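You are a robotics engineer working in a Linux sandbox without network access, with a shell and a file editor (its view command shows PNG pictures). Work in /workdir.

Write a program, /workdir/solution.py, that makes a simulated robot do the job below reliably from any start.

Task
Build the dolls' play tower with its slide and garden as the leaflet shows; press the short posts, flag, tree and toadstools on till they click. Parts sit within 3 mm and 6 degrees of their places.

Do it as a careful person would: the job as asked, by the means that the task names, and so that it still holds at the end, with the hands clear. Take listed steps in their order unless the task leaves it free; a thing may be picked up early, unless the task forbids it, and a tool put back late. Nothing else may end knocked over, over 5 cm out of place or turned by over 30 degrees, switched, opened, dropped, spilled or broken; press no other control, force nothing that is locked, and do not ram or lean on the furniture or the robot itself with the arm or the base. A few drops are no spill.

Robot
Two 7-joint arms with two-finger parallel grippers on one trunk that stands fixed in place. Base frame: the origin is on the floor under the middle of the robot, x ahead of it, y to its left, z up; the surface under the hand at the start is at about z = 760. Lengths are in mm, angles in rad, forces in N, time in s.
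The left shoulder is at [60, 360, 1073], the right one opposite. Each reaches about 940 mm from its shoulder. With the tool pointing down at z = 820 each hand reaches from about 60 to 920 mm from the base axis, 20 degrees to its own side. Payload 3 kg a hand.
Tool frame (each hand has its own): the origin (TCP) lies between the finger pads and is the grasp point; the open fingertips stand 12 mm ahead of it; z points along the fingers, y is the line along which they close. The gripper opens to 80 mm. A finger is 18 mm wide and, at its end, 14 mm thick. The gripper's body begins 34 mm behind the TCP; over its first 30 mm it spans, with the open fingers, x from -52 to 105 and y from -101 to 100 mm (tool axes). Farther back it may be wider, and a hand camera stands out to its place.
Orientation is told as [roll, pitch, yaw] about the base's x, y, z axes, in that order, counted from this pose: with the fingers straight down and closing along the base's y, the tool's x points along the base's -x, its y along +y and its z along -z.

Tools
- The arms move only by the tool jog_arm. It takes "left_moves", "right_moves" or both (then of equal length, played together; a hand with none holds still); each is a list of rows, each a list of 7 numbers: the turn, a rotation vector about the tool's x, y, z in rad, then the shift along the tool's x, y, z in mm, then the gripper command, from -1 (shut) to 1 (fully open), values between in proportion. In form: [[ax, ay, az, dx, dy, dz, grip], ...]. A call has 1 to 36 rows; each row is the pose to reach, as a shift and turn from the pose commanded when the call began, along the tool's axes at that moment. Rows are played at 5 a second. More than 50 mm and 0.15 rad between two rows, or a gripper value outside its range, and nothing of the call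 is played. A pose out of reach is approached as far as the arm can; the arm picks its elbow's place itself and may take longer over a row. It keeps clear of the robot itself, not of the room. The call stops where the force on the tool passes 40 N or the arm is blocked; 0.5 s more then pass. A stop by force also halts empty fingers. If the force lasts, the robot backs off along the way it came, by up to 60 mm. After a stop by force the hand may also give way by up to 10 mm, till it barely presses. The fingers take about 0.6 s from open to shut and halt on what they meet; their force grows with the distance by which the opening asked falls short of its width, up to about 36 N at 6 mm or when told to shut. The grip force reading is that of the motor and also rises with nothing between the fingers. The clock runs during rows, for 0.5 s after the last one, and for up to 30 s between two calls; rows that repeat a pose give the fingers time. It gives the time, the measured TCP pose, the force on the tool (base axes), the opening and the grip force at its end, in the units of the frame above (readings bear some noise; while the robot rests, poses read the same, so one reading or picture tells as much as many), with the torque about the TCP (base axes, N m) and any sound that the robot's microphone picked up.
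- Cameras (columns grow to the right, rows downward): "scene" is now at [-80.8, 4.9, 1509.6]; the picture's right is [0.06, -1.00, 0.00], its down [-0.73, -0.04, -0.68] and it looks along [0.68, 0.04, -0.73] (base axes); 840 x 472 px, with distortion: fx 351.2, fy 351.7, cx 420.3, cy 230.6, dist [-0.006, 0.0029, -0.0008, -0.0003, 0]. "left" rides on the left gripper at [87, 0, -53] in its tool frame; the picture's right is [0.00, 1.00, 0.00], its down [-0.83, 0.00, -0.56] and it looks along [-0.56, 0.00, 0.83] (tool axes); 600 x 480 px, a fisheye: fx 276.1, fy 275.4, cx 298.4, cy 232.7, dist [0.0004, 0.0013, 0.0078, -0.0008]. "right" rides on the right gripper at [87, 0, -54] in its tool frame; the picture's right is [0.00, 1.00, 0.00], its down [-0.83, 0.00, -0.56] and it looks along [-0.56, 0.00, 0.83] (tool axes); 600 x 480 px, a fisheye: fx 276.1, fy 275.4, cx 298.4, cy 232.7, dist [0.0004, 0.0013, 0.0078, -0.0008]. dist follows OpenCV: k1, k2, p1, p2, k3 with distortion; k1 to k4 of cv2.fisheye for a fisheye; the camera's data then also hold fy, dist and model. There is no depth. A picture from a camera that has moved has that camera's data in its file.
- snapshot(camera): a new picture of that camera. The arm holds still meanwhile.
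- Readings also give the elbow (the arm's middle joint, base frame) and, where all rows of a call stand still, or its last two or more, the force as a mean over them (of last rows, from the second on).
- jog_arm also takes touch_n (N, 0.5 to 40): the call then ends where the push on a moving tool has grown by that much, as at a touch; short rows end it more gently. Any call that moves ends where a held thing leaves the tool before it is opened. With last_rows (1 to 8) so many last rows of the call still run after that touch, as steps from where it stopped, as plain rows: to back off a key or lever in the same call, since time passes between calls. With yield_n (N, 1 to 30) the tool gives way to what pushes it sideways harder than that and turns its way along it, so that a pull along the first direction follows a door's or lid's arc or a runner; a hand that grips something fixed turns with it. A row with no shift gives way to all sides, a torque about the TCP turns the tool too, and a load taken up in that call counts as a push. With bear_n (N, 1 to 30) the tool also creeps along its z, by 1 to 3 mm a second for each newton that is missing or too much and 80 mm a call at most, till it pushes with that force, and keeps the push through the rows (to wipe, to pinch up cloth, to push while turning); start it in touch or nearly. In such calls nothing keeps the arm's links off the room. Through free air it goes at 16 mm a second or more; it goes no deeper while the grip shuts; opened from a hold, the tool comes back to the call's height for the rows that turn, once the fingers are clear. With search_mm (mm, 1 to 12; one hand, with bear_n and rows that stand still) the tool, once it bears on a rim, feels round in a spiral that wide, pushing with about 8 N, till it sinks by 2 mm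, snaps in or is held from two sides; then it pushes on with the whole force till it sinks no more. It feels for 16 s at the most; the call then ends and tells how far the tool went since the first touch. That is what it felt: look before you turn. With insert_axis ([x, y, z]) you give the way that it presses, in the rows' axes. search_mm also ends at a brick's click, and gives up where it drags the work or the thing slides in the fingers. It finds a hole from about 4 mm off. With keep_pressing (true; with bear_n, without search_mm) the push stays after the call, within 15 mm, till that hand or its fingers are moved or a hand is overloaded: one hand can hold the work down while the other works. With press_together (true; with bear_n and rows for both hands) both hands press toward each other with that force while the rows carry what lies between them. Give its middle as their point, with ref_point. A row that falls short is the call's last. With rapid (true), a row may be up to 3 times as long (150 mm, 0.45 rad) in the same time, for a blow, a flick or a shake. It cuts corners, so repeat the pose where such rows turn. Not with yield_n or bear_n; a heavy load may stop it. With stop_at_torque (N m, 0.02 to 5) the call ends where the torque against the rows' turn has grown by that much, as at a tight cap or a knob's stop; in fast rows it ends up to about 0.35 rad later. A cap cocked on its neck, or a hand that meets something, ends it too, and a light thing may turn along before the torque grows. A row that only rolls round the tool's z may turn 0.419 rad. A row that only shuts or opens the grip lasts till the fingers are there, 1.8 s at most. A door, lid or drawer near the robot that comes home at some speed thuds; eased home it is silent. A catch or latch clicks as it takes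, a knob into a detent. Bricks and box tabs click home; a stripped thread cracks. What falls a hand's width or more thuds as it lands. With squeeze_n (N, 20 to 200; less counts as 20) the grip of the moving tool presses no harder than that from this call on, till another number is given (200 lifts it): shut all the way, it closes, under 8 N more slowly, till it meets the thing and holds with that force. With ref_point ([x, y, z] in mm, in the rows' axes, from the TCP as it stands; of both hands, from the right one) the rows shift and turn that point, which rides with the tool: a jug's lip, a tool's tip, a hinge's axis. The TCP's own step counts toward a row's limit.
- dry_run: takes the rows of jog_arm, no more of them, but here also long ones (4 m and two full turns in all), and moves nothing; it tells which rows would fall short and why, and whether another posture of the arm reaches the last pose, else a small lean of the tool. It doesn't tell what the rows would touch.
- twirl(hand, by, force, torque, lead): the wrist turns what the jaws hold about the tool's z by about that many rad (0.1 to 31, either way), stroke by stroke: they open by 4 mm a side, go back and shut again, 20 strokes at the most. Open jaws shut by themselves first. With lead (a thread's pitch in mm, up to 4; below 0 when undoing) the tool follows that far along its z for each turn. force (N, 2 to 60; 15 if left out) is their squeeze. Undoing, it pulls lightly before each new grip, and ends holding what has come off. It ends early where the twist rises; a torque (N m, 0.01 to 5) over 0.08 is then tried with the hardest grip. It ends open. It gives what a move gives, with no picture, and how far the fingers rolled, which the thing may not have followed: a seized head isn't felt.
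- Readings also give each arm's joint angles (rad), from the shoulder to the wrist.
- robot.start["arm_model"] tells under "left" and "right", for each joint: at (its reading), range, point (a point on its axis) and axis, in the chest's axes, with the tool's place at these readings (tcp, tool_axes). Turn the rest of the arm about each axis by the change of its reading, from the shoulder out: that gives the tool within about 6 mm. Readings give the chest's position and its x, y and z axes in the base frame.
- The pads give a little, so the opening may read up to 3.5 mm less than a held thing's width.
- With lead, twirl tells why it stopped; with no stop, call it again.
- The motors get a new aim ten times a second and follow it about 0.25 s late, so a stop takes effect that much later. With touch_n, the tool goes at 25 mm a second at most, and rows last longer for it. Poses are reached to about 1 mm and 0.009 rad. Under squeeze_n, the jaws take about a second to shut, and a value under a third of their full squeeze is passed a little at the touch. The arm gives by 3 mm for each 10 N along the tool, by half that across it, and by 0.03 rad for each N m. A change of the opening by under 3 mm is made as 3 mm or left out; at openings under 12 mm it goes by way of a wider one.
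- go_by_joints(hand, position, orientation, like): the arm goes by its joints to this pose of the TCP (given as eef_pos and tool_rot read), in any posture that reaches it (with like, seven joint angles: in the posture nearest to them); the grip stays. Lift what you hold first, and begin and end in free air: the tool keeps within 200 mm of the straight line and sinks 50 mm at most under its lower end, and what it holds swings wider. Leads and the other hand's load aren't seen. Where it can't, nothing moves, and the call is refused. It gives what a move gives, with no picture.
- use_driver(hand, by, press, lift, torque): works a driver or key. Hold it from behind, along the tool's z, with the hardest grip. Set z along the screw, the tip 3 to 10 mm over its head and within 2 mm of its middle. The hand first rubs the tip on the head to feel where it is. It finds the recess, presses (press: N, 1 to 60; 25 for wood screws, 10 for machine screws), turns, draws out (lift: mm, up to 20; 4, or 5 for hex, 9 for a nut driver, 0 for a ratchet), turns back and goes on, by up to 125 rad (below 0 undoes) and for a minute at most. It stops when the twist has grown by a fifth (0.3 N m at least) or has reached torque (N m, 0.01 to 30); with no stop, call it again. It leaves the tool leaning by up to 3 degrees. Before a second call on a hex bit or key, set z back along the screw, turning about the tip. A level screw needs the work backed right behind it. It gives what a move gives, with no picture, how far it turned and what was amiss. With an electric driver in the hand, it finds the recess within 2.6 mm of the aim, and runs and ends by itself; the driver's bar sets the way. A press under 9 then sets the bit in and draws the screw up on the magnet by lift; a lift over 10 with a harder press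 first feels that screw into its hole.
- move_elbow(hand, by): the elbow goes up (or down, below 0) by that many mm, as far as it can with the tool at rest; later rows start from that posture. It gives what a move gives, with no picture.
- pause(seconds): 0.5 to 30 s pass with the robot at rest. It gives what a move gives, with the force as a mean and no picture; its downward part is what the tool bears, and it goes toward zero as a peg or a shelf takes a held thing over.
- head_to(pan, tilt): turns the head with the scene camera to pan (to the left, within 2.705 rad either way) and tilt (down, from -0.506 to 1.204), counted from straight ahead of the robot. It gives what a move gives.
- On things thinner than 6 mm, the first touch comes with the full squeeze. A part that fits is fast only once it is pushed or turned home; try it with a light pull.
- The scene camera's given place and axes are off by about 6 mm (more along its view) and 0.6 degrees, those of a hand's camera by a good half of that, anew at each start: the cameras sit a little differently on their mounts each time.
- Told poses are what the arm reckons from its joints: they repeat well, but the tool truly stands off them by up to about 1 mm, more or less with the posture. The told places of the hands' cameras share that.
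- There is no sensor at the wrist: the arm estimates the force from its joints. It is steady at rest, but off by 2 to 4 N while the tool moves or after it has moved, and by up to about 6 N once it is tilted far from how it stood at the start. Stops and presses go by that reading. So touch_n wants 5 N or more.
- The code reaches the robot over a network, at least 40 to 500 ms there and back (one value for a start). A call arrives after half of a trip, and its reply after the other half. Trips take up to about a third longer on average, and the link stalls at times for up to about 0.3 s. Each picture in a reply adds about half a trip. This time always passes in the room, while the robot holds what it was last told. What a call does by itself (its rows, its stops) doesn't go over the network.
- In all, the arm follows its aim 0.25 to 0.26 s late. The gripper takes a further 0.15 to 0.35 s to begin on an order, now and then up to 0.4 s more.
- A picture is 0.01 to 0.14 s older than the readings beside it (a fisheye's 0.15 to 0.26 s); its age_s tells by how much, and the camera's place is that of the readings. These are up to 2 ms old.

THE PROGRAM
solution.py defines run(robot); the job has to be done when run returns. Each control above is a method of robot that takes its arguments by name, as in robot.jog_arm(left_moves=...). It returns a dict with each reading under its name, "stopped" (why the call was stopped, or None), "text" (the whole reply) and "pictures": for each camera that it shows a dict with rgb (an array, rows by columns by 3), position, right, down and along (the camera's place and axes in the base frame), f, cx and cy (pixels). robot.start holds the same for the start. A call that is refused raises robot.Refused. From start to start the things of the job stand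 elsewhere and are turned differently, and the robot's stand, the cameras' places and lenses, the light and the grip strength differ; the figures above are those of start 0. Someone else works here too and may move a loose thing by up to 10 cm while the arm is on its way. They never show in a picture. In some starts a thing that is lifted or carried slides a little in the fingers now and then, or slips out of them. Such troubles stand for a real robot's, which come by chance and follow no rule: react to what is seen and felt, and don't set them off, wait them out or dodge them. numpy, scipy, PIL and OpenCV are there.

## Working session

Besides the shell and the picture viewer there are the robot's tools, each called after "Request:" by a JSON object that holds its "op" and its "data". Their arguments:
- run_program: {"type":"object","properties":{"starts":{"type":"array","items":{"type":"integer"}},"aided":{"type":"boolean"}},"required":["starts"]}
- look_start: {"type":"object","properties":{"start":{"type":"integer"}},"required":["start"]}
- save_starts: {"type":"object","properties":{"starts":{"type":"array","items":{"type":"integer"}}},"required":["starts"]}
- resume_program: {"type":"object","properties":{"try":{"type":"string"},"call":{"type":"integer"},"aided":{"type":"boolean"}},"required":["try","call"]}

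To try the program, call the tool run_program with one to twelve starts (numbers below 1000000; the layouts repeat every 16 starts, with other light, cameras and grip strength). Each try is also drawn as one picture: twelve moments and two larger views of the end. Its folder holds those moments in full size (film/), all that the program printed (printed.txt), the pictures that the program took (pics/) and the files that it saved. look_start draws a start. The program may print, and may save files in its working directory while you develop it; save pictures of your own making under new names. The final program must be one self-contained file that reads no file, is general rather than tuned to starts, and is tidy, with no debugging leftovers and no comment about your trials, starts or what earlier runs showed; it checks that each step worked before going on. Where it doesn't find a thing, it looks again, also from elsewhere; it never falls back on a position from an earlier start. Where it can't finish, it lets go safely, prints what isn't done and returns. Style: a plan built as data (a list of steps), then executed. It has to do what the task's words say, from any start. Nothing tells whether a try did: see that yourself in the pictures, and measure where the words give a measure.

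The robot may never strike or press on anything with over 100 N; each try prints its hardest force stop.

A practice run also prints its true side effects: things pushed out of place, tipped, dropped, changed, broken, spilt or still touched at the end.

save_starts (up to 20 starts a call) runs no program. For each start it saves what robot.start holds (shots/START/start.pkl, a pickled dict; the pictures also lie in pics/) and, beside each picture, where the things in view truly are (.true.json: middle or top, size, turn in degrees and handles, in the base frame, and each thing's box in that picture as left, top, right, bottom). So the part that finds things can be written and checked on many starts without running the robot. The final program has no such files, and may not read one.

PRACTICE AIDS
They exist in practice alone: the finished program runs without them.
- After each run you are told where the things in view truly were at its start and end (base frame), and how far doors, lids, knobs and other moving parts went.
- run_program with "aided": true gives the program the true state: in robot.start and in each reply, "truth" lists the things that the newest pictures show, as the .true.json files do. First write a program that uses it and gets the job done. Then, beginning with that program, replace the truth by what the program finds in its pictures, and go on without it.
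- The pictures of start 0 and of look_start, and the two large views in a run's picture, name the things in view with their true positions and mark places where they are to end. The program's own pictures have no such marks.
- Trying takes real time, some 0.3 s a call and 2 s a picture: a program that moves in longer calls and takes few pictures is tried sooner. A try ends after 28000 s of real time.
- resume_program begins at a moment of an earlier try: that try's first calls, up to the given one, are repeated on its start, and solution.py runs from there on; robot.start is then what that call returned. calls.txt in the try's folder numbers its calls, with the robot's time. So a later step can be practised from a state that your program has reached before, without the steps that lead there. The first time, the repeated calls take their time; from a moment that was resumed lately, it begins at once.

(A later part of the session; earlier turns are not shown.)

```bash
cd /workdir; cat dev/chk.py; cat dev/ends.py; python dev/ends.py 076
```

```text
"""offsets of the true end places (pasted) from their places on the plate"""
import numpy as np,sys
NOM={'sand':[(-38,22,90)],'post':[(-78,-18,0),(-78,62,0),(2,-18,0),(2,62,0)],'deck':[(-38,22,90)],'slide':[(63.6,22,360)],'ladder':[(-101,22,360,180)],
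     'rail':[(-38,-21,180),(-38,65,180)],'roof':[(-38,22,90)],'flag':[(-31,22,360)],'trunk':[(92,-52,0)]}
for line in sys.stdin:
    if not line.strip(): continue
    name,*items=line.split('|'); px,py,pa=map(float,items[0].split()); c,s=np.cos(np.radians(pa)),np.sin(np.radians(pa)); out=[]
    for it in items[1:]:
        k,x,y,a=it.split(); dx,dy=float(x)-px,float(y)-py; u,v=c*dx+s*dy,-s*dx+c*dy
        n=min(NOM[k],key=lambda n:np.hypot(u-n[0],v-n[1])); d=np.hypot(u-n[0],v-n[1])
        t=(float(a)-pa-(n[3] if len(n)>3 else 0)+n[2]/2)%n[2]-n[2]/2 if n[2] else 0
        out.append((d,abs(t),k))
    print(name,'worst mm',max(out)[2],round(max(out)[0],1),'worst deg',max(o[1] for o in out),[f'{k}:{d:.1f}' for d,t,k in out])
import sys,glob,cv2,numpy as np
ims=[]
for d in sorted(glob.glob(f'/workdir/runs/{sys.argv[1]}_start*')):
    fs=sorted(glob.glob(d+'/pics/*.png')+glob.glob(d+'/pics/*.jpg'))[-4:]
    pair=[]
    for f in (fs[1],fs[3]):
        im=cv2.imread(f)[::-1,::-1]
        im=cv2.resize(np.ascontiguousarray(im[90:420,120:480]),(400,366),interpolation=cv2.INTER_CUBIC)
        cv2.putText(im,d.split('start')[1],(5,22),0,.8,(0,0,255),2); ims.append(im)
ims+=[np.zeros_like(ims[0])]*(-len(ims)%4)
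cv2.imwrite('/workdir/pics/v.png',np.vstack([np.hstack(ims[i:i+4]) for i in range(0,len(ims),4)]))
```

```bash
cd /workdir; python dev/chk.py <<'EOF'
160|544 109 -4|sand 507 133 -4|post 550 170 0|post 544 91 0|post 465 96 0|post 470 176 0|deck 507 133 86|slide 608 126 -4|ladder 444 137 176|rail 505 90 176|rail 510 176 -4|roof 508 133 176|post 464 96 0
171|527 -77 -7|sand 492 -51 173|post 536 -16 0|post 457 -6 0|post 448 -86 0|post 527 -95 0|deck 492 -50 83|slide 593 -62 -7|ladder 430 -43 173|rail 487 -93 173|rail 498 -7 -6|roof 492 -50 -97|flag 499 -51 -6
135|611 -59 -173|sand 651 -76 -173|post 616 -121 0|post 606 -42 0|post 696 -111 0|post 686 -32 0|deck 651 -77 97|slide 551 -88 -173|ladder 714 -68 7|rail 646 -34 -173|rail 657 -119 7|roof 651 -77 -83
162|551 103 161|sand 580 70 161|post 529 45 0|post 555 121 0|post 605 19 0|post 631 95 0|deck 580 70 71|slide 484 103 161|ladder 640 50 -19|rail 594 111 161|rail 566 30 -19|roof 580 70 161|flag 573 72 161|trunk 480 182 0
145|685 -22 -167|sand 727 -35 -77|post 697 -82 0|post 679 -5 0|post 757 13 0|post 775 -64 0|deck 727 -34 103|slide 629 -57 -167|ladder 789 -20 13|rail 718 8 -167|rail 737 -75 13|roof 727 -34 -167
149|629 -29 3|sand 589 -9 93|post 628 33 0|post 548 29 0|post 551 -51 0|post 631 -47 0|deck 590 -9 3|slide 691 -5 3|ladder 527 -12 -177|rail 591 -52 -177|rail 587 34 -178|roof 590 -8 -87|flag 597 -8 1
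150|608 31 -90|sand 630 69 91|post 670 29 0|post 590 29 0|post 670 109 0|post 590 108 0|deck 631 69 90|slide 632 -32 -89|ladder 630 132 90|rail 674 69 -90|rail 588 69 -90|roof 630 69 -179
172|650 -46 -9|sand 616 -19 -9|post 662 15 0|post 649 -64 0|post 570 -52 0|post 582 27 0|deck 616 -18 81|slide 716 -34 -9|ladder 554 -9 171|rail 610 -60 172|rail 623 24 -8|roof 616 -19 -98|flag 623 -20 -7
EOF
```

```text
160 worst mm ladder 1.3 worst deg 0.0 ['sand:0.9', 'post:0.8', 'post:0.7', 'post:0.5', 'post:0.6', 'deck:0.9', 'slide:1.1', 'ladder:1.3', 'rail:0.8', 'rail:0.8', 'roof:0.7', 'post:1.1']
171 worst mm rail 1.2 worst deg 1.0 ['sand:0.5', 'post:0.6', 'post:0.1', 'post:0.9', 'post:0.2', 'deck:0.5', 'slide:0.9', 'ladder:0.6', 'rail:0.3', 'rail:1.2', 'roof:0.5', 'flag:0.4']
135 worst mm post 1.0 worst deg 0.0 ['sand:0.4', 'post:0.6', 'post:1.0', 'post:0.0', 'post:0.4', 'deck:0.9', 'slide:0.7', 'ladder:0.5', 'rail:0.5', 'rail:0.4', 'roof:0.9']
162 worst mm ladder 1.0 worst deg 0.0 ['sand:0.3', 'post:0.1', 'post:0.3', 'post:0.4', 'post:0.5', 'deck:0.3', 'slide:0.3', 'ladder:1.0', 'rail:0.6', 'rail:0.9', 'roof:0.3', 'flag:0.2', 'trunk:0.9']
145 worst mm rail 1.8 worst deg 0.0 ['sand:0.1', 'post:0.9', 'post:0.1', 'post:0.1', 'post:0.9', 'deck:0.9', 'slide:1.3', 'ladder:1.0', 'rail:1.2', 'rail:1.8', 'roof:0.9']
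149 worst mm slide 1.3 worst deg 2.0 ['sand:0.9', 'post:0.2', 'post:0.2', 'post:1.1', 'post:0.9', 'deck:0.1', 'slide:1.3', 'ladder:0.3', 'rail:1.2', 'rail:0.7', 'roof:1.0', 'flag:0.7']
150 worst mm slide 2.1 worst deg 1.0 ['sand:0.0', 'post:0.0', 'post:0.0', 'post:0.0', 'post:1.0', 'deck:1.0', 'slide:2.1', 'ladder:0.0', 'rail:1.0', 'rail:1.0', 'roof:0.0']
172 worst mm rail 1.1 worst deg 2.0 ['sand:0.7', 'post:0.3', 'post:0.2', 'post:0.4', 'post:0.8', 'deck:0.3', 'slide:0.3', 'ladder:0.6', 'rail:1.1', 'rail:0.4', 'roof:0.7', 'flag:0.6']
```

View /workdir/pics/v.png

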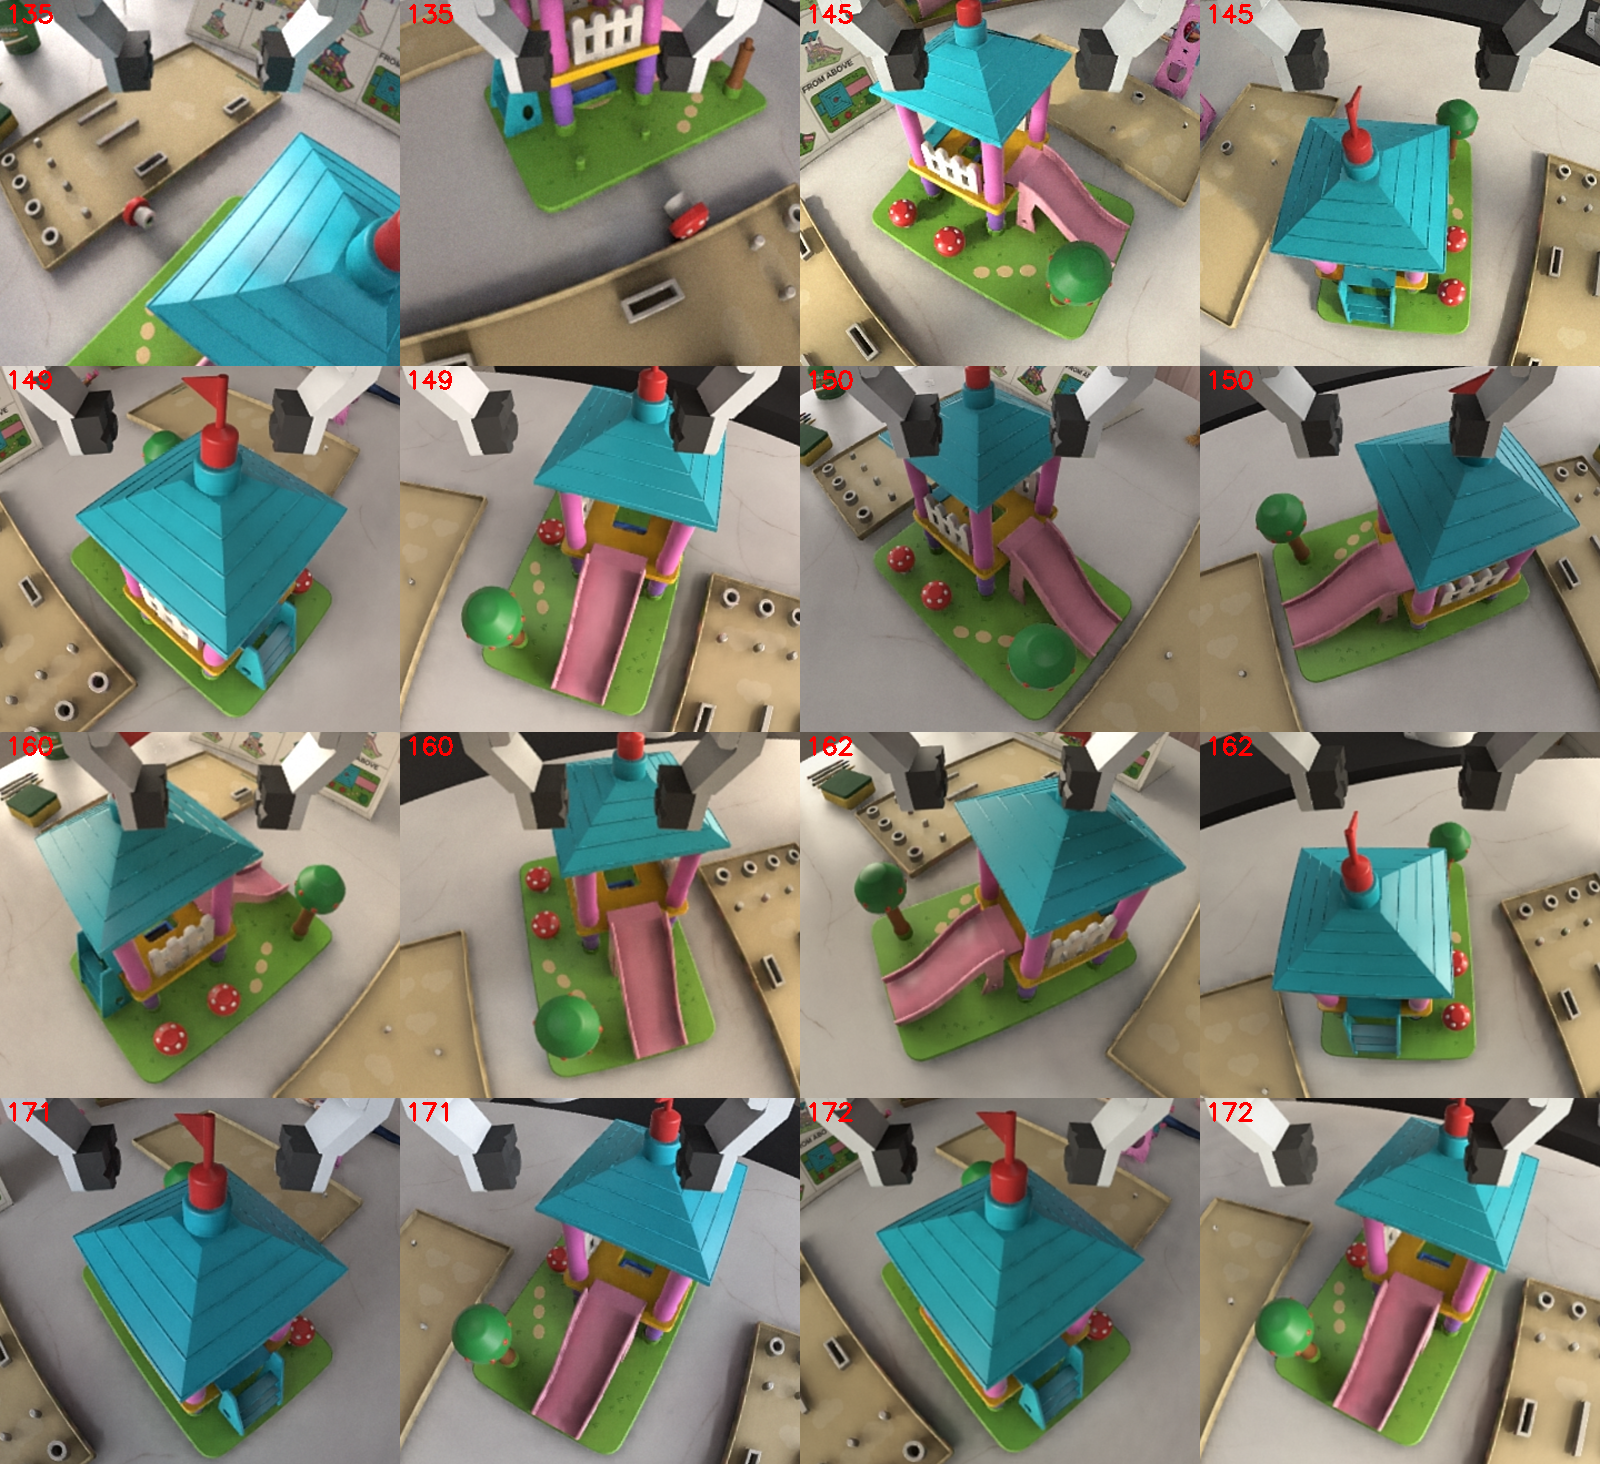

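```bash
cd /workdir; sed -i "s|fs=sorted(glob.glob(d+'/pics/\*.png')+glob.glob(d+'/pics/\*.jpg'))\[-4:\]|fs=sorted(glob.glob(d+'/pics/*.png')+glob.glob(d+'/pics/*.jpg'),key=lambda f:int(f.split('/')[-1].split('_')[0]))[-4:]|" dev/ends.py; python - <<'EOF'
import glob,cv2,numpy as np
fs=sorted(glob.glob('/workdir/runs/076_start135/pics/*.png')+glob.glob('/workdir/runs/076_start135/pics/*.jpg'),key=lambda f:int(f.split('/')[-1].split('_')[0]))[-4:]
print(fs)
ims=[cv2.resize(np.ascontiguousarray(cv2.imread(f)[::-1,::-1][90:420,120:480]),(400,366),interpolation=cv2.INTER_CUBIC) for f in fs]
cv2.imwrite('/workdir/pics/v135.png',np.hstack(ims))
EOF
```

```text
['/workdir/runs/076_start135/pics/1130_right.png', '/workdir/runs/076_start135/pics/1132_right.png', '/workdir/runs/076_start135/pics/1134_right.png', '/workdir/runs/076_start135/pics/1136_right.png']
```

View /workdir/pics/v135.png

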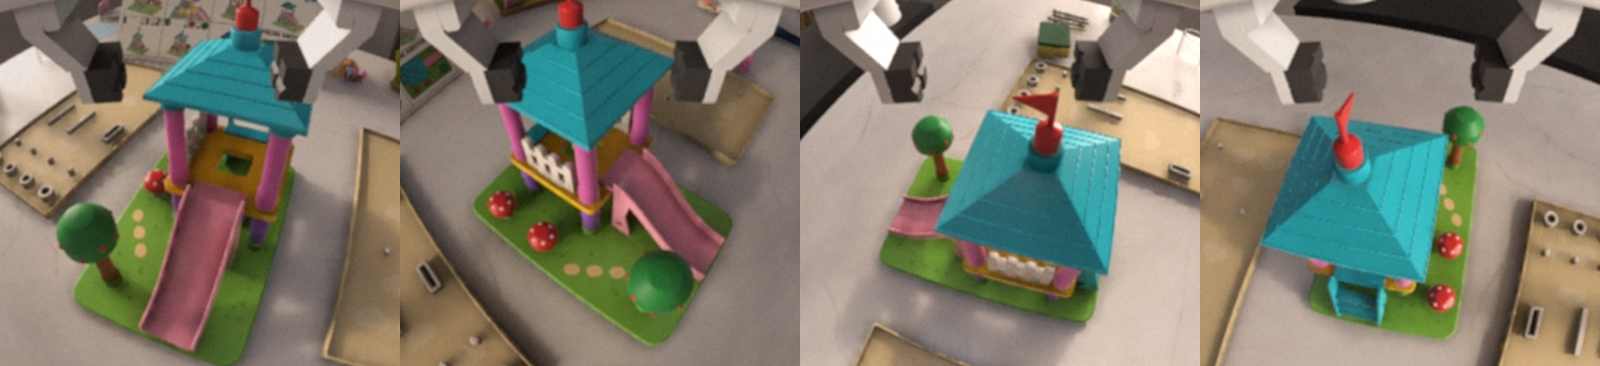

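Request:
{"op": "run_program", "data": {"starts": [153,163,168,170,173,175,180,206]}}

```text
start 153: the program ran to its end; ended at 1582 s after 622 calls; force stops 0; side effects: none; picture: runs/077_start153/film.png
truly, at the start (base frame, mm): tower lawn plate middle [619.0, -10.0, 770.0], turned -167.0 degrees; toy sandpit middle [811.0, -303.0, 773.0], turned -89.0 degrees; tall post middle [648.0, 310.0, 808.0], turned -90.0 degrees; tall post middle [648.0, 266.0, 808.0], turned -90.0 degrees; tall post middle [648.0, 222.0, 808.0], turned -90.0 degrees; tall post middle [647.0, 178.0, 808.0], turned -90.0 degrees; tower deck middle [736.0, 273.0, 776.0], turned -90.0 degrees; slide chute middle [900.0, -258.0, 804.0], turned -89.0 degrees; toy ladder middle [810.0, -213.0, 804.0], turned 91.0 degrees; toy railing middle [735.0, 179.0, 787.0], turned 0.0 degrees; toy railing middle [873.0, 178.0, 787.0], turned 0.0 degrees; tower roof middle [874.0, 270.0, 794.0], turned -90.0 degrees; short post middle [603.0, 310.0, 804.0], turned -90.0 degrees; short post middle [603.0, 266.0, 804.0], turned -90.0 degrees; short post middle [603.0, 222.0, 804.0], turned -90.0 degrees; short post middle [602.0, 178.0, 804.0], turned -90.0 degrees
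truly, at the end (base frame, mm): tower lawn plate middle [611.0, -10.0, 770.0], turned -165.0 degrees; toy sandpit middle [653.0, -21.0, 777.0], turned -74.0 degrees; tall post middle [625.0, -70.0, 878.0], turned 164.0 degrees; tall post middle [604.0, 7.0, 878.0], turned -75.0 degrees; tall post middle [682.0, 28.0, 878.0], turned -60.0 degrees; tall post middle [703.0, -49.0, 878.0], turned -75.0 degrees; tower deck middle [653.0, -21.0, 829.0], turned 105.0 degrees; slide chute middle [555.0, -47.0, 808.0], turned -165.0 degrees; toy ladder middle [714.0, -6.0, 808.0], turned 15.0 degrees; toy railing middle [643.0, 20.0, 847.0], turned -165.0 degrees; toy railing middle [664.0, -63.0, 847.0], turned 15.0 degrees; tower roof middle [653.0, -22.0, 944.0], turned -165.0 degrees; short post middle [625.0, -70.0, 809.0], turned -105.0 degrees; short post middle [604.0, 7.0, 809.0], turned 15.0 degrees; short post middle [703.0, -49.0, 809.0], turned -104.0 degrees; short post middle [681.0, 28.0, 809.0], turned 45.0 degrees
The play tower is built.

start 163: the program ran to its end; ended at 1312 s after 595 calls; force stops 0; side effects: none; picture: runs/077_start163/film.png
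truly, at the start (base frame, mm): tower lawn plate middle [706.0, -9.0, 770.0], turned -24.0 degrees; toy sandpit middle [766.0, -304.0, 773.0], turned -88.0 degrees; tall post middle [621.0, 300.0, 808.0], turned -90.0 degrees; tall post middle [621.0, 256.0, 808.0], turned -90.0 degrees; tall post middle [621.0, 212.0, 808.0], turned -90.0 degrees; tall post middle [621.0, 168.0, 808.0], turned -90.0 degrees; tower deck middle [709.0, 264.0, 776.0], turned -90.0 degrees; slide chute middle [854.0, -255.0, 804.0], turned -88.0 degrees; toy ladder middle [762.0, -213.0, 804.0], turned 92.0 degrees; toy railing middle [709.0, 170.0, 787.0], turned 0.0 degrees; toy railing middle [847.0, 170.0, 787.0], turned 0.0 degrees; tower roof middle [847.0, 262.0, 794.0], turned -90.0 degrees; short post middle [576.0, 300.0, 804.0], turned -90.0 degrees; short post middle [576.0, 256.0, 804.0], turned -90.0 degrees; short post middle [576.0, 212.0, 804.0], turned -90.0 degrees; short post middle [576.0, 168.0, 804.0], turned -90.0 degrees
truly, at the end (base frame, mm): tower lawn plate middle [704.0, -10.0, 770.0], turned -23.0 degrees; toy sandpit middle [678.0, 26.0, 777.0], turned 157.0 degrees; tall post middle [730.0, 47.0, 878.0], turned -174.0 degrees; tall post middle [698.0, -27.0, 878.0], turned -113.0 degrees; tall post middle [656.0, 78.0, 878.0], turned -50.0 degrees; tall post middle [625.0, 5.0, 878.0], turned -80.0 degrees; tower deck middle [678.0, 26.0, 829.0], turned 67.0 degrees; slide chute middle [771.0, -14.0, 808.0], turned -23.0 degrees; toy ladder middle [619.0, 50.0, 808.0], turned 157.0 degrees; toy railing middle [661.0, -13.0, 847.0], turned -23.0 degrees; toy railing middle [695.0, 65.0, 847.0], turned -24.0 degrees; tower roof middle [678.0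, 26.0, 944.0], turned -113.0 degrees; short post middle [698.0, -27.0, 809.0], turned -143.0 degrees; short post middle [656.0, 78.0, 809.0], turned -83.0 degrees; short post middle [625.0, 5.0, 809.0], turned -99.0 degrees; toy flag middle [684.0, 23.0, 985.0], turned -23.0 degrees
The play tower is built.

start 168: the program ran to its end; ended at 1593 s after 673 calls; force stops 0; side effects: none; picture: runs/077_start168/film.png
truly, at the start (base frame, mm): tower lawn plate middle [697.0, 87.0, 770.0], turned 177.0 degrees; toy sandpit middle [767.0, -191.0, 773.0], turned -94.0 degrees; tall post middle [598.0, 397.0, 808.0], turned -90.0 degrees; tall post middle [598.0, 353.0, 808.0], turned -90.0 degrees; tall post middle [598.0, 309.0, 808.0], turned -90.0 degrees; tall post middle [598.0, 265.0, 808.0], turned -90.0 degrees; tower deck middle [686.0, 362.0, 776.0], turned -90.0 degrees; slide chute middle [859.0, -153.0, 804.0], turned -94.0 degrees; toy ladder middle [773.0, -101.0, 804.0], turned 86.0 degrees; toy railing middle [686.0, 268.0, 787.0], turned 0.0 degrees; toy railing middle [824.0, 268.0, 787.0], turned 0.0 degrees; tower roof middle [824.0, 360.0, 794.0], turned -90.0 degrees; short post middle [553.0, 397.0, 804.0], turned -90.0 degrees; short post middle [553.0, 353.0, 804.0], turned -90.0 degrees; short post middle [553.0, 309.0, 804.0], turned -90.0 degrees; short post middle [553.0, 265.0, 804.0], turned -90.0 degrees
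truly, at the end (base frame, mm): tower lawn plate middle [684.0, 85.0, 770.0], turned 177.0 degrees; toy sandpit middle [721.0, 61.0, 777.0], turned -3.0 degrees; tall post middle [679.0, 23.0, 878.0], turned -168.0 degrees; tall post middle [683.0, 103.0, 878.0], turned 177.0 degrees; tall post middle [763.0, 99.0, 878.0], turned -76.0 degrees; tall post middle [759.0, 19.0, 878.0], turned -123.0 degrees; tower deck middle [721.0, 61.0, 829.0], turned 87.0 degrees; slide chute middle [620.0, 66.0, 808.0], turned 177.0 degrees; toy ladder middle [784.0, 58.0, 808.0], turned -3.0 degrees; toy railing middle [722.0, 103.0, 847.0], turned 177.0 degrees; toy railing middle [719.0, 18.0, 847.0], turned -3.0 degrees; tower roof middle [720.0, 61.0, 944.0], turned 177.0 degrees; short post middle [683.0, 103.0, 809.0], turned -109.0 degrees; short post middle [679.0, 23.0, 809.0], turned -108.0 degrees; short post middle [759.0, 19.0, 809.0], turned -123.0 degrees; toy flag middle [713.0, 61.0, 985.0], turned 177.0 degrees
ladder: not where it was: plate
roof: stopped in row 6 (left hand): the held thing left the tool; the commanded pose is now the measured one
The play tower is built.

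start 170: the program ran to its end; ended at 1235 s after 590 calls; force stops 1, the hardest at 40 N; side effects: none; picture: runs/077_start170/film.png
truly, at the start (base frame, mm): tower lawn plate middle [599.0, 48.0, 770.0], turned -91.0 degrees; toy sandpit middle [713.0, -256.0, 773.0], turned -93.0 degrees; tall post middle [550.0, 354.0, 808.0], turned -90.0 degrees; tall post middle [550.0, 310.0, 808.0], turned -90.0 degrees; tall post middle [550.0, 266.0, 808.0], turned -90.0 degrees; tall post middle [550.0, 222.0, 808.0], turned -90.0 degrees; tower deck middle [638.0, 318.0, 776.0], turned -90.0 degrees; slide chute middle [805.0, -216.0, 804.0], turned -93.0 degrees; toy ladder middle [717.0, -166.0, 804.0], turned 87.0 degrees; toy railing middle [638.0, 224.0, 787.0], turned 0.0 degrees; toy railing middle [776.0, 224.0, 787.0], turned 0.0 degrees; tower roof middle [776.0, 316.0, 794.0], turned -90.0 degrees; short post middle [505.0, 354.0, 804.0], turned -90.0 degrees; short post middle [505.0, 310.0, 804.0], turned -90.0 degrees; short post middle [505.0, 266.0, 804.0], turned -90.0 degrees; short post middle [505.0, 222.0, 804.0], turned -90.0 degrees
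truly, at the end (base frame, mm): tower lawn plate middle [595.0, 43.0, 770.0], turned -89.0 degrees; toy sandpit middle [616.0, 81.0, 777.0], turned 1.0 degrees; tall post middle [657.0, 41.0, 878.0], turned -163.0 degrees; tall post middle [577.0, 40.0, 878.0], turned -74.0 degrees; tall post middle [656.0, 121.0, 878.0], turned -74.0 degrees; tall post middle [576.0, 120.0, 878.0], turned -74.0 degrees; tower deck middle [616.0, 81.0, 829.0], turned 91.0 degrees; slide chute middle [617.0, -20.0, 808.0], turned -89.0 degrees; toy ladder middle [615.0, 144.0, 808.0], turned 91.0 degrees; toy railing middle [659.0, 82.0, 847.0], turned 90.0 degrees; toy railing middle [573.0, 81.0, 847.0], turned -89.0 degrees; tower roof middle [616.0, 80.0, 944.0], turned -89.0 degrees; short post middle [577.0, 40.0, 809.0], turned -89.0 degrees; short post middle [657.0, 42.0, 809.0], turned -59.0 degrees; short post middle [656.0, 121.0, 809.0], turned -150.0 degrees; short post middle [576.0, 120.0, 809.0], turned -90.0 degrees
The play tower is built.

start 173: the program ran to its end; ended at 1303 s after 586 calls; force stops 0; side effects: none; picture: runs/077_start173/film.png
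truly, at the start (base frame, mm): tower lawn plate middle [635.0, -103.0, 770.0], turned 162.0 degrees; toy sandpit middle [715.0, -401.0, 773.0], turned -88.0 degrees; tall post middle [550.0, 204.0, 808.0], turned -90.0 degrees; tall post middle [550.0, 160.0, 808.0], turned -90.0 degrees; tall post middle [550.0, 116.0, 808.0], turned -90.0 degrees; tall post middle [550.0, 72.0, 808.0], turned -90.0 degrees; tower deck middle [638.0, 168.0, 776.0], turned -90.0 degrees; slide chute middle [803.0, -353.0, 804.0], turned -88.0 degrees; toy ladder middle [711.0, -311.0, 804.0], turned 92.0 degrees; toy railing middle [638.0, 74.0, 787.0], turned 0.0 degrees; toy railing middle [776.0, 74.0, 787.0], turned 0.0 degrees; tower roof middle [776.0, 166.0, 794.0], turned -90.0 degrees; short post middle [505.0, 204.0, 804.0], turned -90.0 degrees; short post middle [505.0, 160.0, 804.0], turned -90.0 degrees; short post middle [505.0, 116.0, 804.0], turned -90.0 degrees; short post middle [505.0, 72.0, 804.0], turned -90.0 degrees
truly, at the end (base frame, mm): tower lawn plate middle [627.0, -103.0, 770.0], turned 163.0 degrees; toy sandpit middle [657.0, -136.0, 777.0], turned 163.0 degrees; tall post middle [607.0, -162.0, 878.0], turned -122.0 degrees; tall post middle [684.0, -185.0, 878.0], turned -153.0 degrees; tall post middle [707.0, -109.0, 878.0], turned -122.0 degrees; tall post middle [630.0, -85.0, 878.0], turned -89.0 degrees; tower deck middle [657.0, -135.0, 829.0], turned 73.0 degrees; slide chute middle [561.0, -106.0, 808.0], turned 163.0 degrees; toy ladder middle [718.0, -154.0, 808.0], turned -17.0 degrees; toy railing middle [670.0, -95.0, 847.0], turned 163.0 degrees; toy railing middle [645.0, -177.0, 847.0], turned -17.0 degrees; tower roof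 middle [657.0, -135.0, 944.0], turned 163.0 degrees; short post middle [631.0, -85.0, 809.0], turned -123.0 degrees; short post middle [607.0, -162.0, 809.0], turned -77.0 degrees; short post middle [684.0, -185.0, 809.0], turned -122.0 degrees; toy flag middle [650.0, -133.0, 985.0], turned 163.0 degrees
short post 3: not where it was: railing
The play tower is built.

start 175: the program ran to its end; ended at 1276 s after 587 calls; force stops 0; side effects: none; picture: runs/077_start175/film.png
truly, at the start (base frame, mm): tower lawn plate middle [623.0, -64.0, 770.0], turned -93.0 degrees; toy sandpit middle [770.0, -355.0, 773.0], turned -89.0 degrees; tall post middle [600.0, 254.0, 808.0], turned -90.0 degrees; tall post middle [600.0, 210.0, 808.0], turned -90.0 degrees; tall post middle [600.0, 166.0, 808.0], turned -90.0 degrees; tall post middle [600.0, 122.0, 808.0], turned -90.0 degrees; tower deck middle [688.0, 218.0, 776.0], turned -90.0 degrees; slide chute middle [859.0, -310.0, 804.0], turned -89.0 degrees; toy ladder middle [769.0, -265.0, 804.0], turned 91.0 degrees; toy railing middle [688.0, 124.0, 787.0], turned 0.0 degrees; toy railing middle [826.0, 124.0, 787.0], turned 0.0 degrees; tower roof middle [826.0, 216.0, 794.0], turned -90.0 degrees; short post middle [555.0, 254.0, 804.0], turned -90.0 degrees; short post middle [555.0, 210.0, 804.0], turned -90.0 degrees; short post middle [555.0, 166.0, 804.0], turned -90.0 degrees; short post middle [555.0, 122.0, 804.0], turned -90.0 degrees
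truly, at the end (base frame, mm): tower lawn plate middle [620.0, -64.0, 770.0], turned -93.0 degrees; toy sandpit middle [643.0, -27.0, 777.0], turned 87.0 degrees; tall post middle [682.0, -69.0, 878.0], turned -123.0 degrees; tall post middle [602.0, -65.0, 878.0], turned -168.0 degrees; tall post middle [685.0, 11.0, 878.0], turned -77.0 degrees; tall post middle [605.0, 15.0, 878.0], turned -107.0 degrees; tower deck middle [643.0, -27.0, 829.0], turned 87.0 degrees; slide chute middle [639.0, -128.0, 808.0], turned -93.0 degrees; toy ladder middle [646.0, 36.0, 808.0], turned 87.0 degrees; toy railing middle [686.0, -29.0, 847.0], turned 87.0 degrees; toy railing middle [600.0, -24.0, 847.0], turned 87.0 degrees; tower roof middle [644.0, -27.0, 944.0], turned -93.0 degrees; short post middle [685.0, 11.0, 809.0], turned -93.0 degrees; short post middle [602.0, -65.0, 809.0], turned -92.0 degrees; short post middle [606.0, 15.0, 809.0], turned -108.0 degrees; toy flag middle [643.0, -34.0, 985.0], turned -93.0 degrees
ladder: not where it was: tall post
The play tower is built.

start 180: the program ran to its end; ended at 1300 s after 561 calls; force stops 0; side effects: none; picture: runs/077_start180/film.png
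truly, at the start (base frame, mm): tower lawn plate middle [630.0, -60.0, 770.0], turned -90.0 degrees; toy sandpit middle [758.0, -362.0, 773.0], turned -91.0 degrees; tall post middle [600.0, 254.0, 808.0], turned -90.0 degrees; tall post middle [600.0, 210.0, 808.0], turned -90.0 degrees; tall post middle [600.0, 166.0, 808.0], turned -90.0 degrees; tall post middle [600.0, 122.0, 808.0], turned -90.0 degrees; tower deck middle [688.0, 218.0, 776.0], turned -90.0 degrees; slide chute middle [849.0, -319.0, 804.0], turned -91.0 degrees; toy ladder middle [760.0, -271.0, 804.0], turned 89.0 degrees; toy railing middle [688.0, 124.0, 787.0], turned 0.0 degrees; toy railing middle [826.0, 124.0, 787.0], turned 0.0 degrees; tower roof middle [826.0, 216.0, 794.0], turned -90.0 degrees; short post middle [555.0, 254.0, 804.0], turned -90.0 degrees; short post middle [555.0, 210.0, 804.0], turned -90.0 degrees; short post middle [555.0, 166.0, 804.0], turned -90.0 degrees; short post middle [555.0, 122.0, 804.0], turned -90.0 degrees
truly, at the end (base frame, mm): tower lawn plate middle [625.0, -61.0, 770.0], turned -89.0 degrees; toy sandpit middle [647.0, -22.0, 777.0], turned 91.0 degrees; tall post middle [687.0, -62.0, 878.0], turned -121.0 degrees; tall post middle [607.0, -63.0, 878.0], turned -75.0 degrees; tall post middle [686.0, 18.0, 878.0], turned -74.0 degrees; tall post middle [606.0, 17.0, 878.0], turned -103.0 degrees; tower deck middle [647.0, -22.0, 829.0], turned 91.0 degrees; slide chute middle [647.0, -123.0, 808.0], turned -90.0 degrees; toy ladder middle [646.0, 41.0, 808.0], turned 91.0 degrees; toy railing middle [690.0, -21.0, 847.0], turned 90.0 degrees; toy railing middle [604.0, -22.0, 847.0], turned 91.0 degrees; tower roof middle [646.0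, -23.0, 944.0], turned -89.0 degrees; short post middle [686.0, 18.0, 809.0], turned -89.0 degrees; short post middle [607.0, -63.0, 809.0], turned -89.0 degrees; short post middle [606.0, 17.0, 809.0], turned -104.0 degrees; toy flag middle [646.0, -30.0, 985.0], turned -89.0 degrees
The play tower is built.

start 206: the program ran to its end; ended at 1435 s after 596 calls; force stops 0; side effects: none; picture: runs/077_start206/film.png
truly, at the start (base frame, mm): tower lawn plate middle [672.0, 34.0, 770.0], turned -88.0 degrees; toy sandpit middle [805.0, -252.0, 773.0], turned -90.0 degrees; tall post middle [650.0, 354.0, 808.0], turned -90.0 degrees; tall post middle [650.0, 310.0, 808.0], turned -90.0 degrees; tall post middle [650.0, 266.0, 808.0], turned -90.0 degrees; tall post middle [650.0, 222.0, 808.0], turned -90.0 degrees; tower deck middle [738.0, 318.0, 776.0], turned -90.0 degrees; slide chute middle [895.0, -208.0, 804.0], turned -90.0 degrees; toy ladder middle [805.0, -162.0, 804.0], turned 90.0 degrees; toy railing middle [738.0, 224.0, 787.0], turned 0.0 degrees; toy railing middle [876.0, 224.0, 787.0], turned 0.0 degrees; tower roof middle [876.0, 316.0, 794.0], turned -90.0 degrees; short post middle [605.0, 354.0, 804.0], turned -90.0 degrees; short post middle [605.0, 310.0, 804.0], turned -90.0 degrees; short post middle [605.0, 266.0, 804.0], turned -90.0 degrees; short post middle [605.0, 222.0, 804.0], turned -90.0 degrees
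truly, at the end (base frame, mm): tower lawn plate middle [669.0, 33.0, 770.0], turned -87.0 degrees; toy sandpit middle [689.0, 72.0, 777.0], turned -87.0 degrees; tall post middle [731.0, 35.0, 878.0], turned -164.0 degrees; tall post middle [651.0, 31.0, 878.0], turned -162.0 degrees; tall post middle [727.0, 115.0, 878.0], turned -72.0 degrees; tall post middle [647.0, 110.0, 878.0], turned -72.0 degrees; tower deck middle [689.0, 72.0, 829.0], turned 93.0 degrees; slide chute middle [694.0, -29.0, 808.0], turned -87.0 degrees; toy ladder middle [685.0, 135.0, 808.0], turned 93.0 degrees; toy railing middle [731.0, 74.0, 847.0], turned 93.0 degrees; toy railing middle [646.0, 69.0, 847.0], turned 93.0 degrees; tower roof middle [689.0, 73.0, 944.0], turned -177.0 degrees; short post middle [727.0, 115.0, 809.0], turned -89.0 degrees; short post middle [731.0, 35.0, 809.0], turned -57.0 degrees; short post middle [651.0, 31.0, 809.0], turned -160.0 degrees; short post middle [647.0, 110.0, 809.0], turned -147.0 degrees
tall post 1: not where it was: roof
The play tower is built.
```

```bash
cd /workdir; md5sum solution.py old/clean_076.py runs/077_start170/solution.py; python dev/ends.py 077; python dev/chk.py <<'EOF'
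153|611 -10 -165|sand 653 -21 -74|post 625 -70 0|post 604 7 0|post 682 28 0|post 703 -49 0|deck 653 -21 105|slide 555 -47 -165|ladder 714 -6 15|rail 643 20 -165|rail 664 -63 15|roof 653 -22 -165
163|704 -10 -23|sand 678 26 157|post 730 47 0|post 698 -27 0|post 656 78 0|post 625 5 0|deck 678 26 67|slide 771 -14 -23|ladder 619 50 157|rail 661 -13 -23|rail 695 65 -24|roof 678 26 -113|flag 684 23 -23
168|684 85 177|sand 721 61 -3|post 679 23 0|post 683 103 0|post 763 99 0|post 759 19 0|deck 721 61 87|slide 620 66 177|ladder 784 58 -3|rail 722 103 177|rail 719 18 -3|roof 720 61 177|flag 713 61 177
170|595 43 -89|sand 616 81 1|post 657 41 0|post 577 40 0|post 656 121 0|post 576 120 0|deck 616 81 91|slide 617 -20 -89|ladder 615 144 91|rail 659 82 90|rail 573 81 -89|roof 616 80 -89
173|627 -103 163|sand 657 -136 163|post 607 -162 0|post 684 -185 0|post 707 -109 0|post 630 -85 0|deck 657 -135 73|slide 561 -106 163|ladder 718 -154 -17|rail 670 -95 163|rail 645 -177 -17|roof 657 -135 163|flag 650 -133 163
175|620 -64 -93|sand 643 -27 87|post 682 -69 0|post 602 -65 0|post 685 11 0|post 605 15 0|deck 643 -27 87|slide 639 -128 -93|ladder 646 36 87|rail 686 -29 87|rail 600 -24 87|roof 644 -27 -93|flag 643 -34 -93
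180|625 -61 -89|sand 647 -22 91|post 687 -62 0|post 607 -63 0|post 686 18 0|post 606 17 0|deck 647 -22 91|slide 647 -123 -90|ladder 646 41 91|rail 690 -21 90|rail 604 -22 91|roof 646 -23 -89|flag 646 -30 -89
206|669 33 -87|sand 689 72 -87|post 731 35 0|post 651 31 0|post 727 115 0|post 647 110 0|deck 689 72 93|slide 694 -29 -87|ladder 685 135 93|rail 731 74 93|rail 646 69 93|roof 689 73 -177
EOF
ls runs/077_start170 runs/077_start170/film; cat runs/077_start170/printed.txt; grep -v "jog_arm$\|snapshot$\|move_elbow$" runs/077_start170/calls.txt | head
```

```text
a18e053d28bf18f46d5847a30f8dd016  solution.py
a18e053d28bf18f46d5847a30f8dd016  old/clean_076.py
a18e053d28bf18f46d5847a30f8dd016  runs/077_start170/solution.py
153 worst mm post 0.9 worst deg 1.0 ['sand:0.6', 'post:0.4', 'post:0.4', 'post:0.5', 'post:0.9', 'deck:0.6', 'slide:0.8', 'ladder:0.9', 'rail:0.7', 'rail:0.5', 'roof:0.7']
163 worst mm rail 1.5 worst deg 1.0 ['sand:1.0', 'post:0.7', 'post:0.9', 'post:0.6', 'post:1.1', 'deck:1.0', 'slide:0.6', 'ladder:0.7', 'rail:1.5', 'rail:0.7', 'roof:1.0', 'flag:0.6']
168 worst mm rail 1.4 worst deg 0.0 ['sand:0.2', 'post:0.3', 'post:0.1', 'post:0.2', 'post:0.4', 'deck:0.2', 'slide:0.8', 'ladder:0.4', 'rail:1.4', 'rail:0.5', 'roof:0.8', 'flag:0.9']
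170 worst mm roof 1.4 worst deg 1.0 ['sand:0.5', 'post:1.1', 'post:0.7', 'post:1.1', 'post:0.8', 'deck:0.5', 'slide:1.1', 'ladder:0.4', 'rail:0.4', 'rail:0.5', 'roof:1.4']
173 worst mm slide 1.4 worst deg 0.0 ['sand:0.9', 'post:0.3', 'post:0.5', 'post:0.4', 'post:0.4', 'deck:0.2', 'slide:1.4', 'ladder:0.9', 'rail:1.1', 'rail:1.0', 'roof:0.2', 'flag:0.2']
175 worst mm rail 1.4 worst deg 0.0 ['sand:1.0', 'post:0.3', 'post:0.1', 'post:1.1', 'post:1.1', 'deck:1.0', 'slide:0.8', 'ladder:1.3', 'rail:1.0', 'rail:1.4', 'roof:0.2', 'flag:0.6']
180 worst mm slide 1.6 worst deg 1.0 ['sand:0.9', 'post:0.1', 'post:0.3', 'post:0.4', 'post:0.5', 'deck:0.9', 'slide:1.6', 'ladder:1.0', 'rail:1.1', 'rail:1.5', 'roof:0.5', 'flag:0.6']
206 worst mm rail 1.0 worst deg 0.0 ['sand:0.1', 'post:0.8', 'post:0.9', 'post:0.9', 'post:0.1', 'deck:0.1', 'slide:0.5', 'ladder:0.7', 'rail:1.0', 'rail:0.8', 'roof:0.9']
runs/077_start170:
calls.txt
film
film.png
pics
printed.txt
solution.py

runs/077_start170/film:
00_0s.png
01_47s.png
02_79s.png
03_161s.png
04_238s.png
05_302s.png
06_420s.png
07_523s.png
08_722s.png
09_987s.png
10_1097s.png
11_1235s.png
The play tower is built.
```

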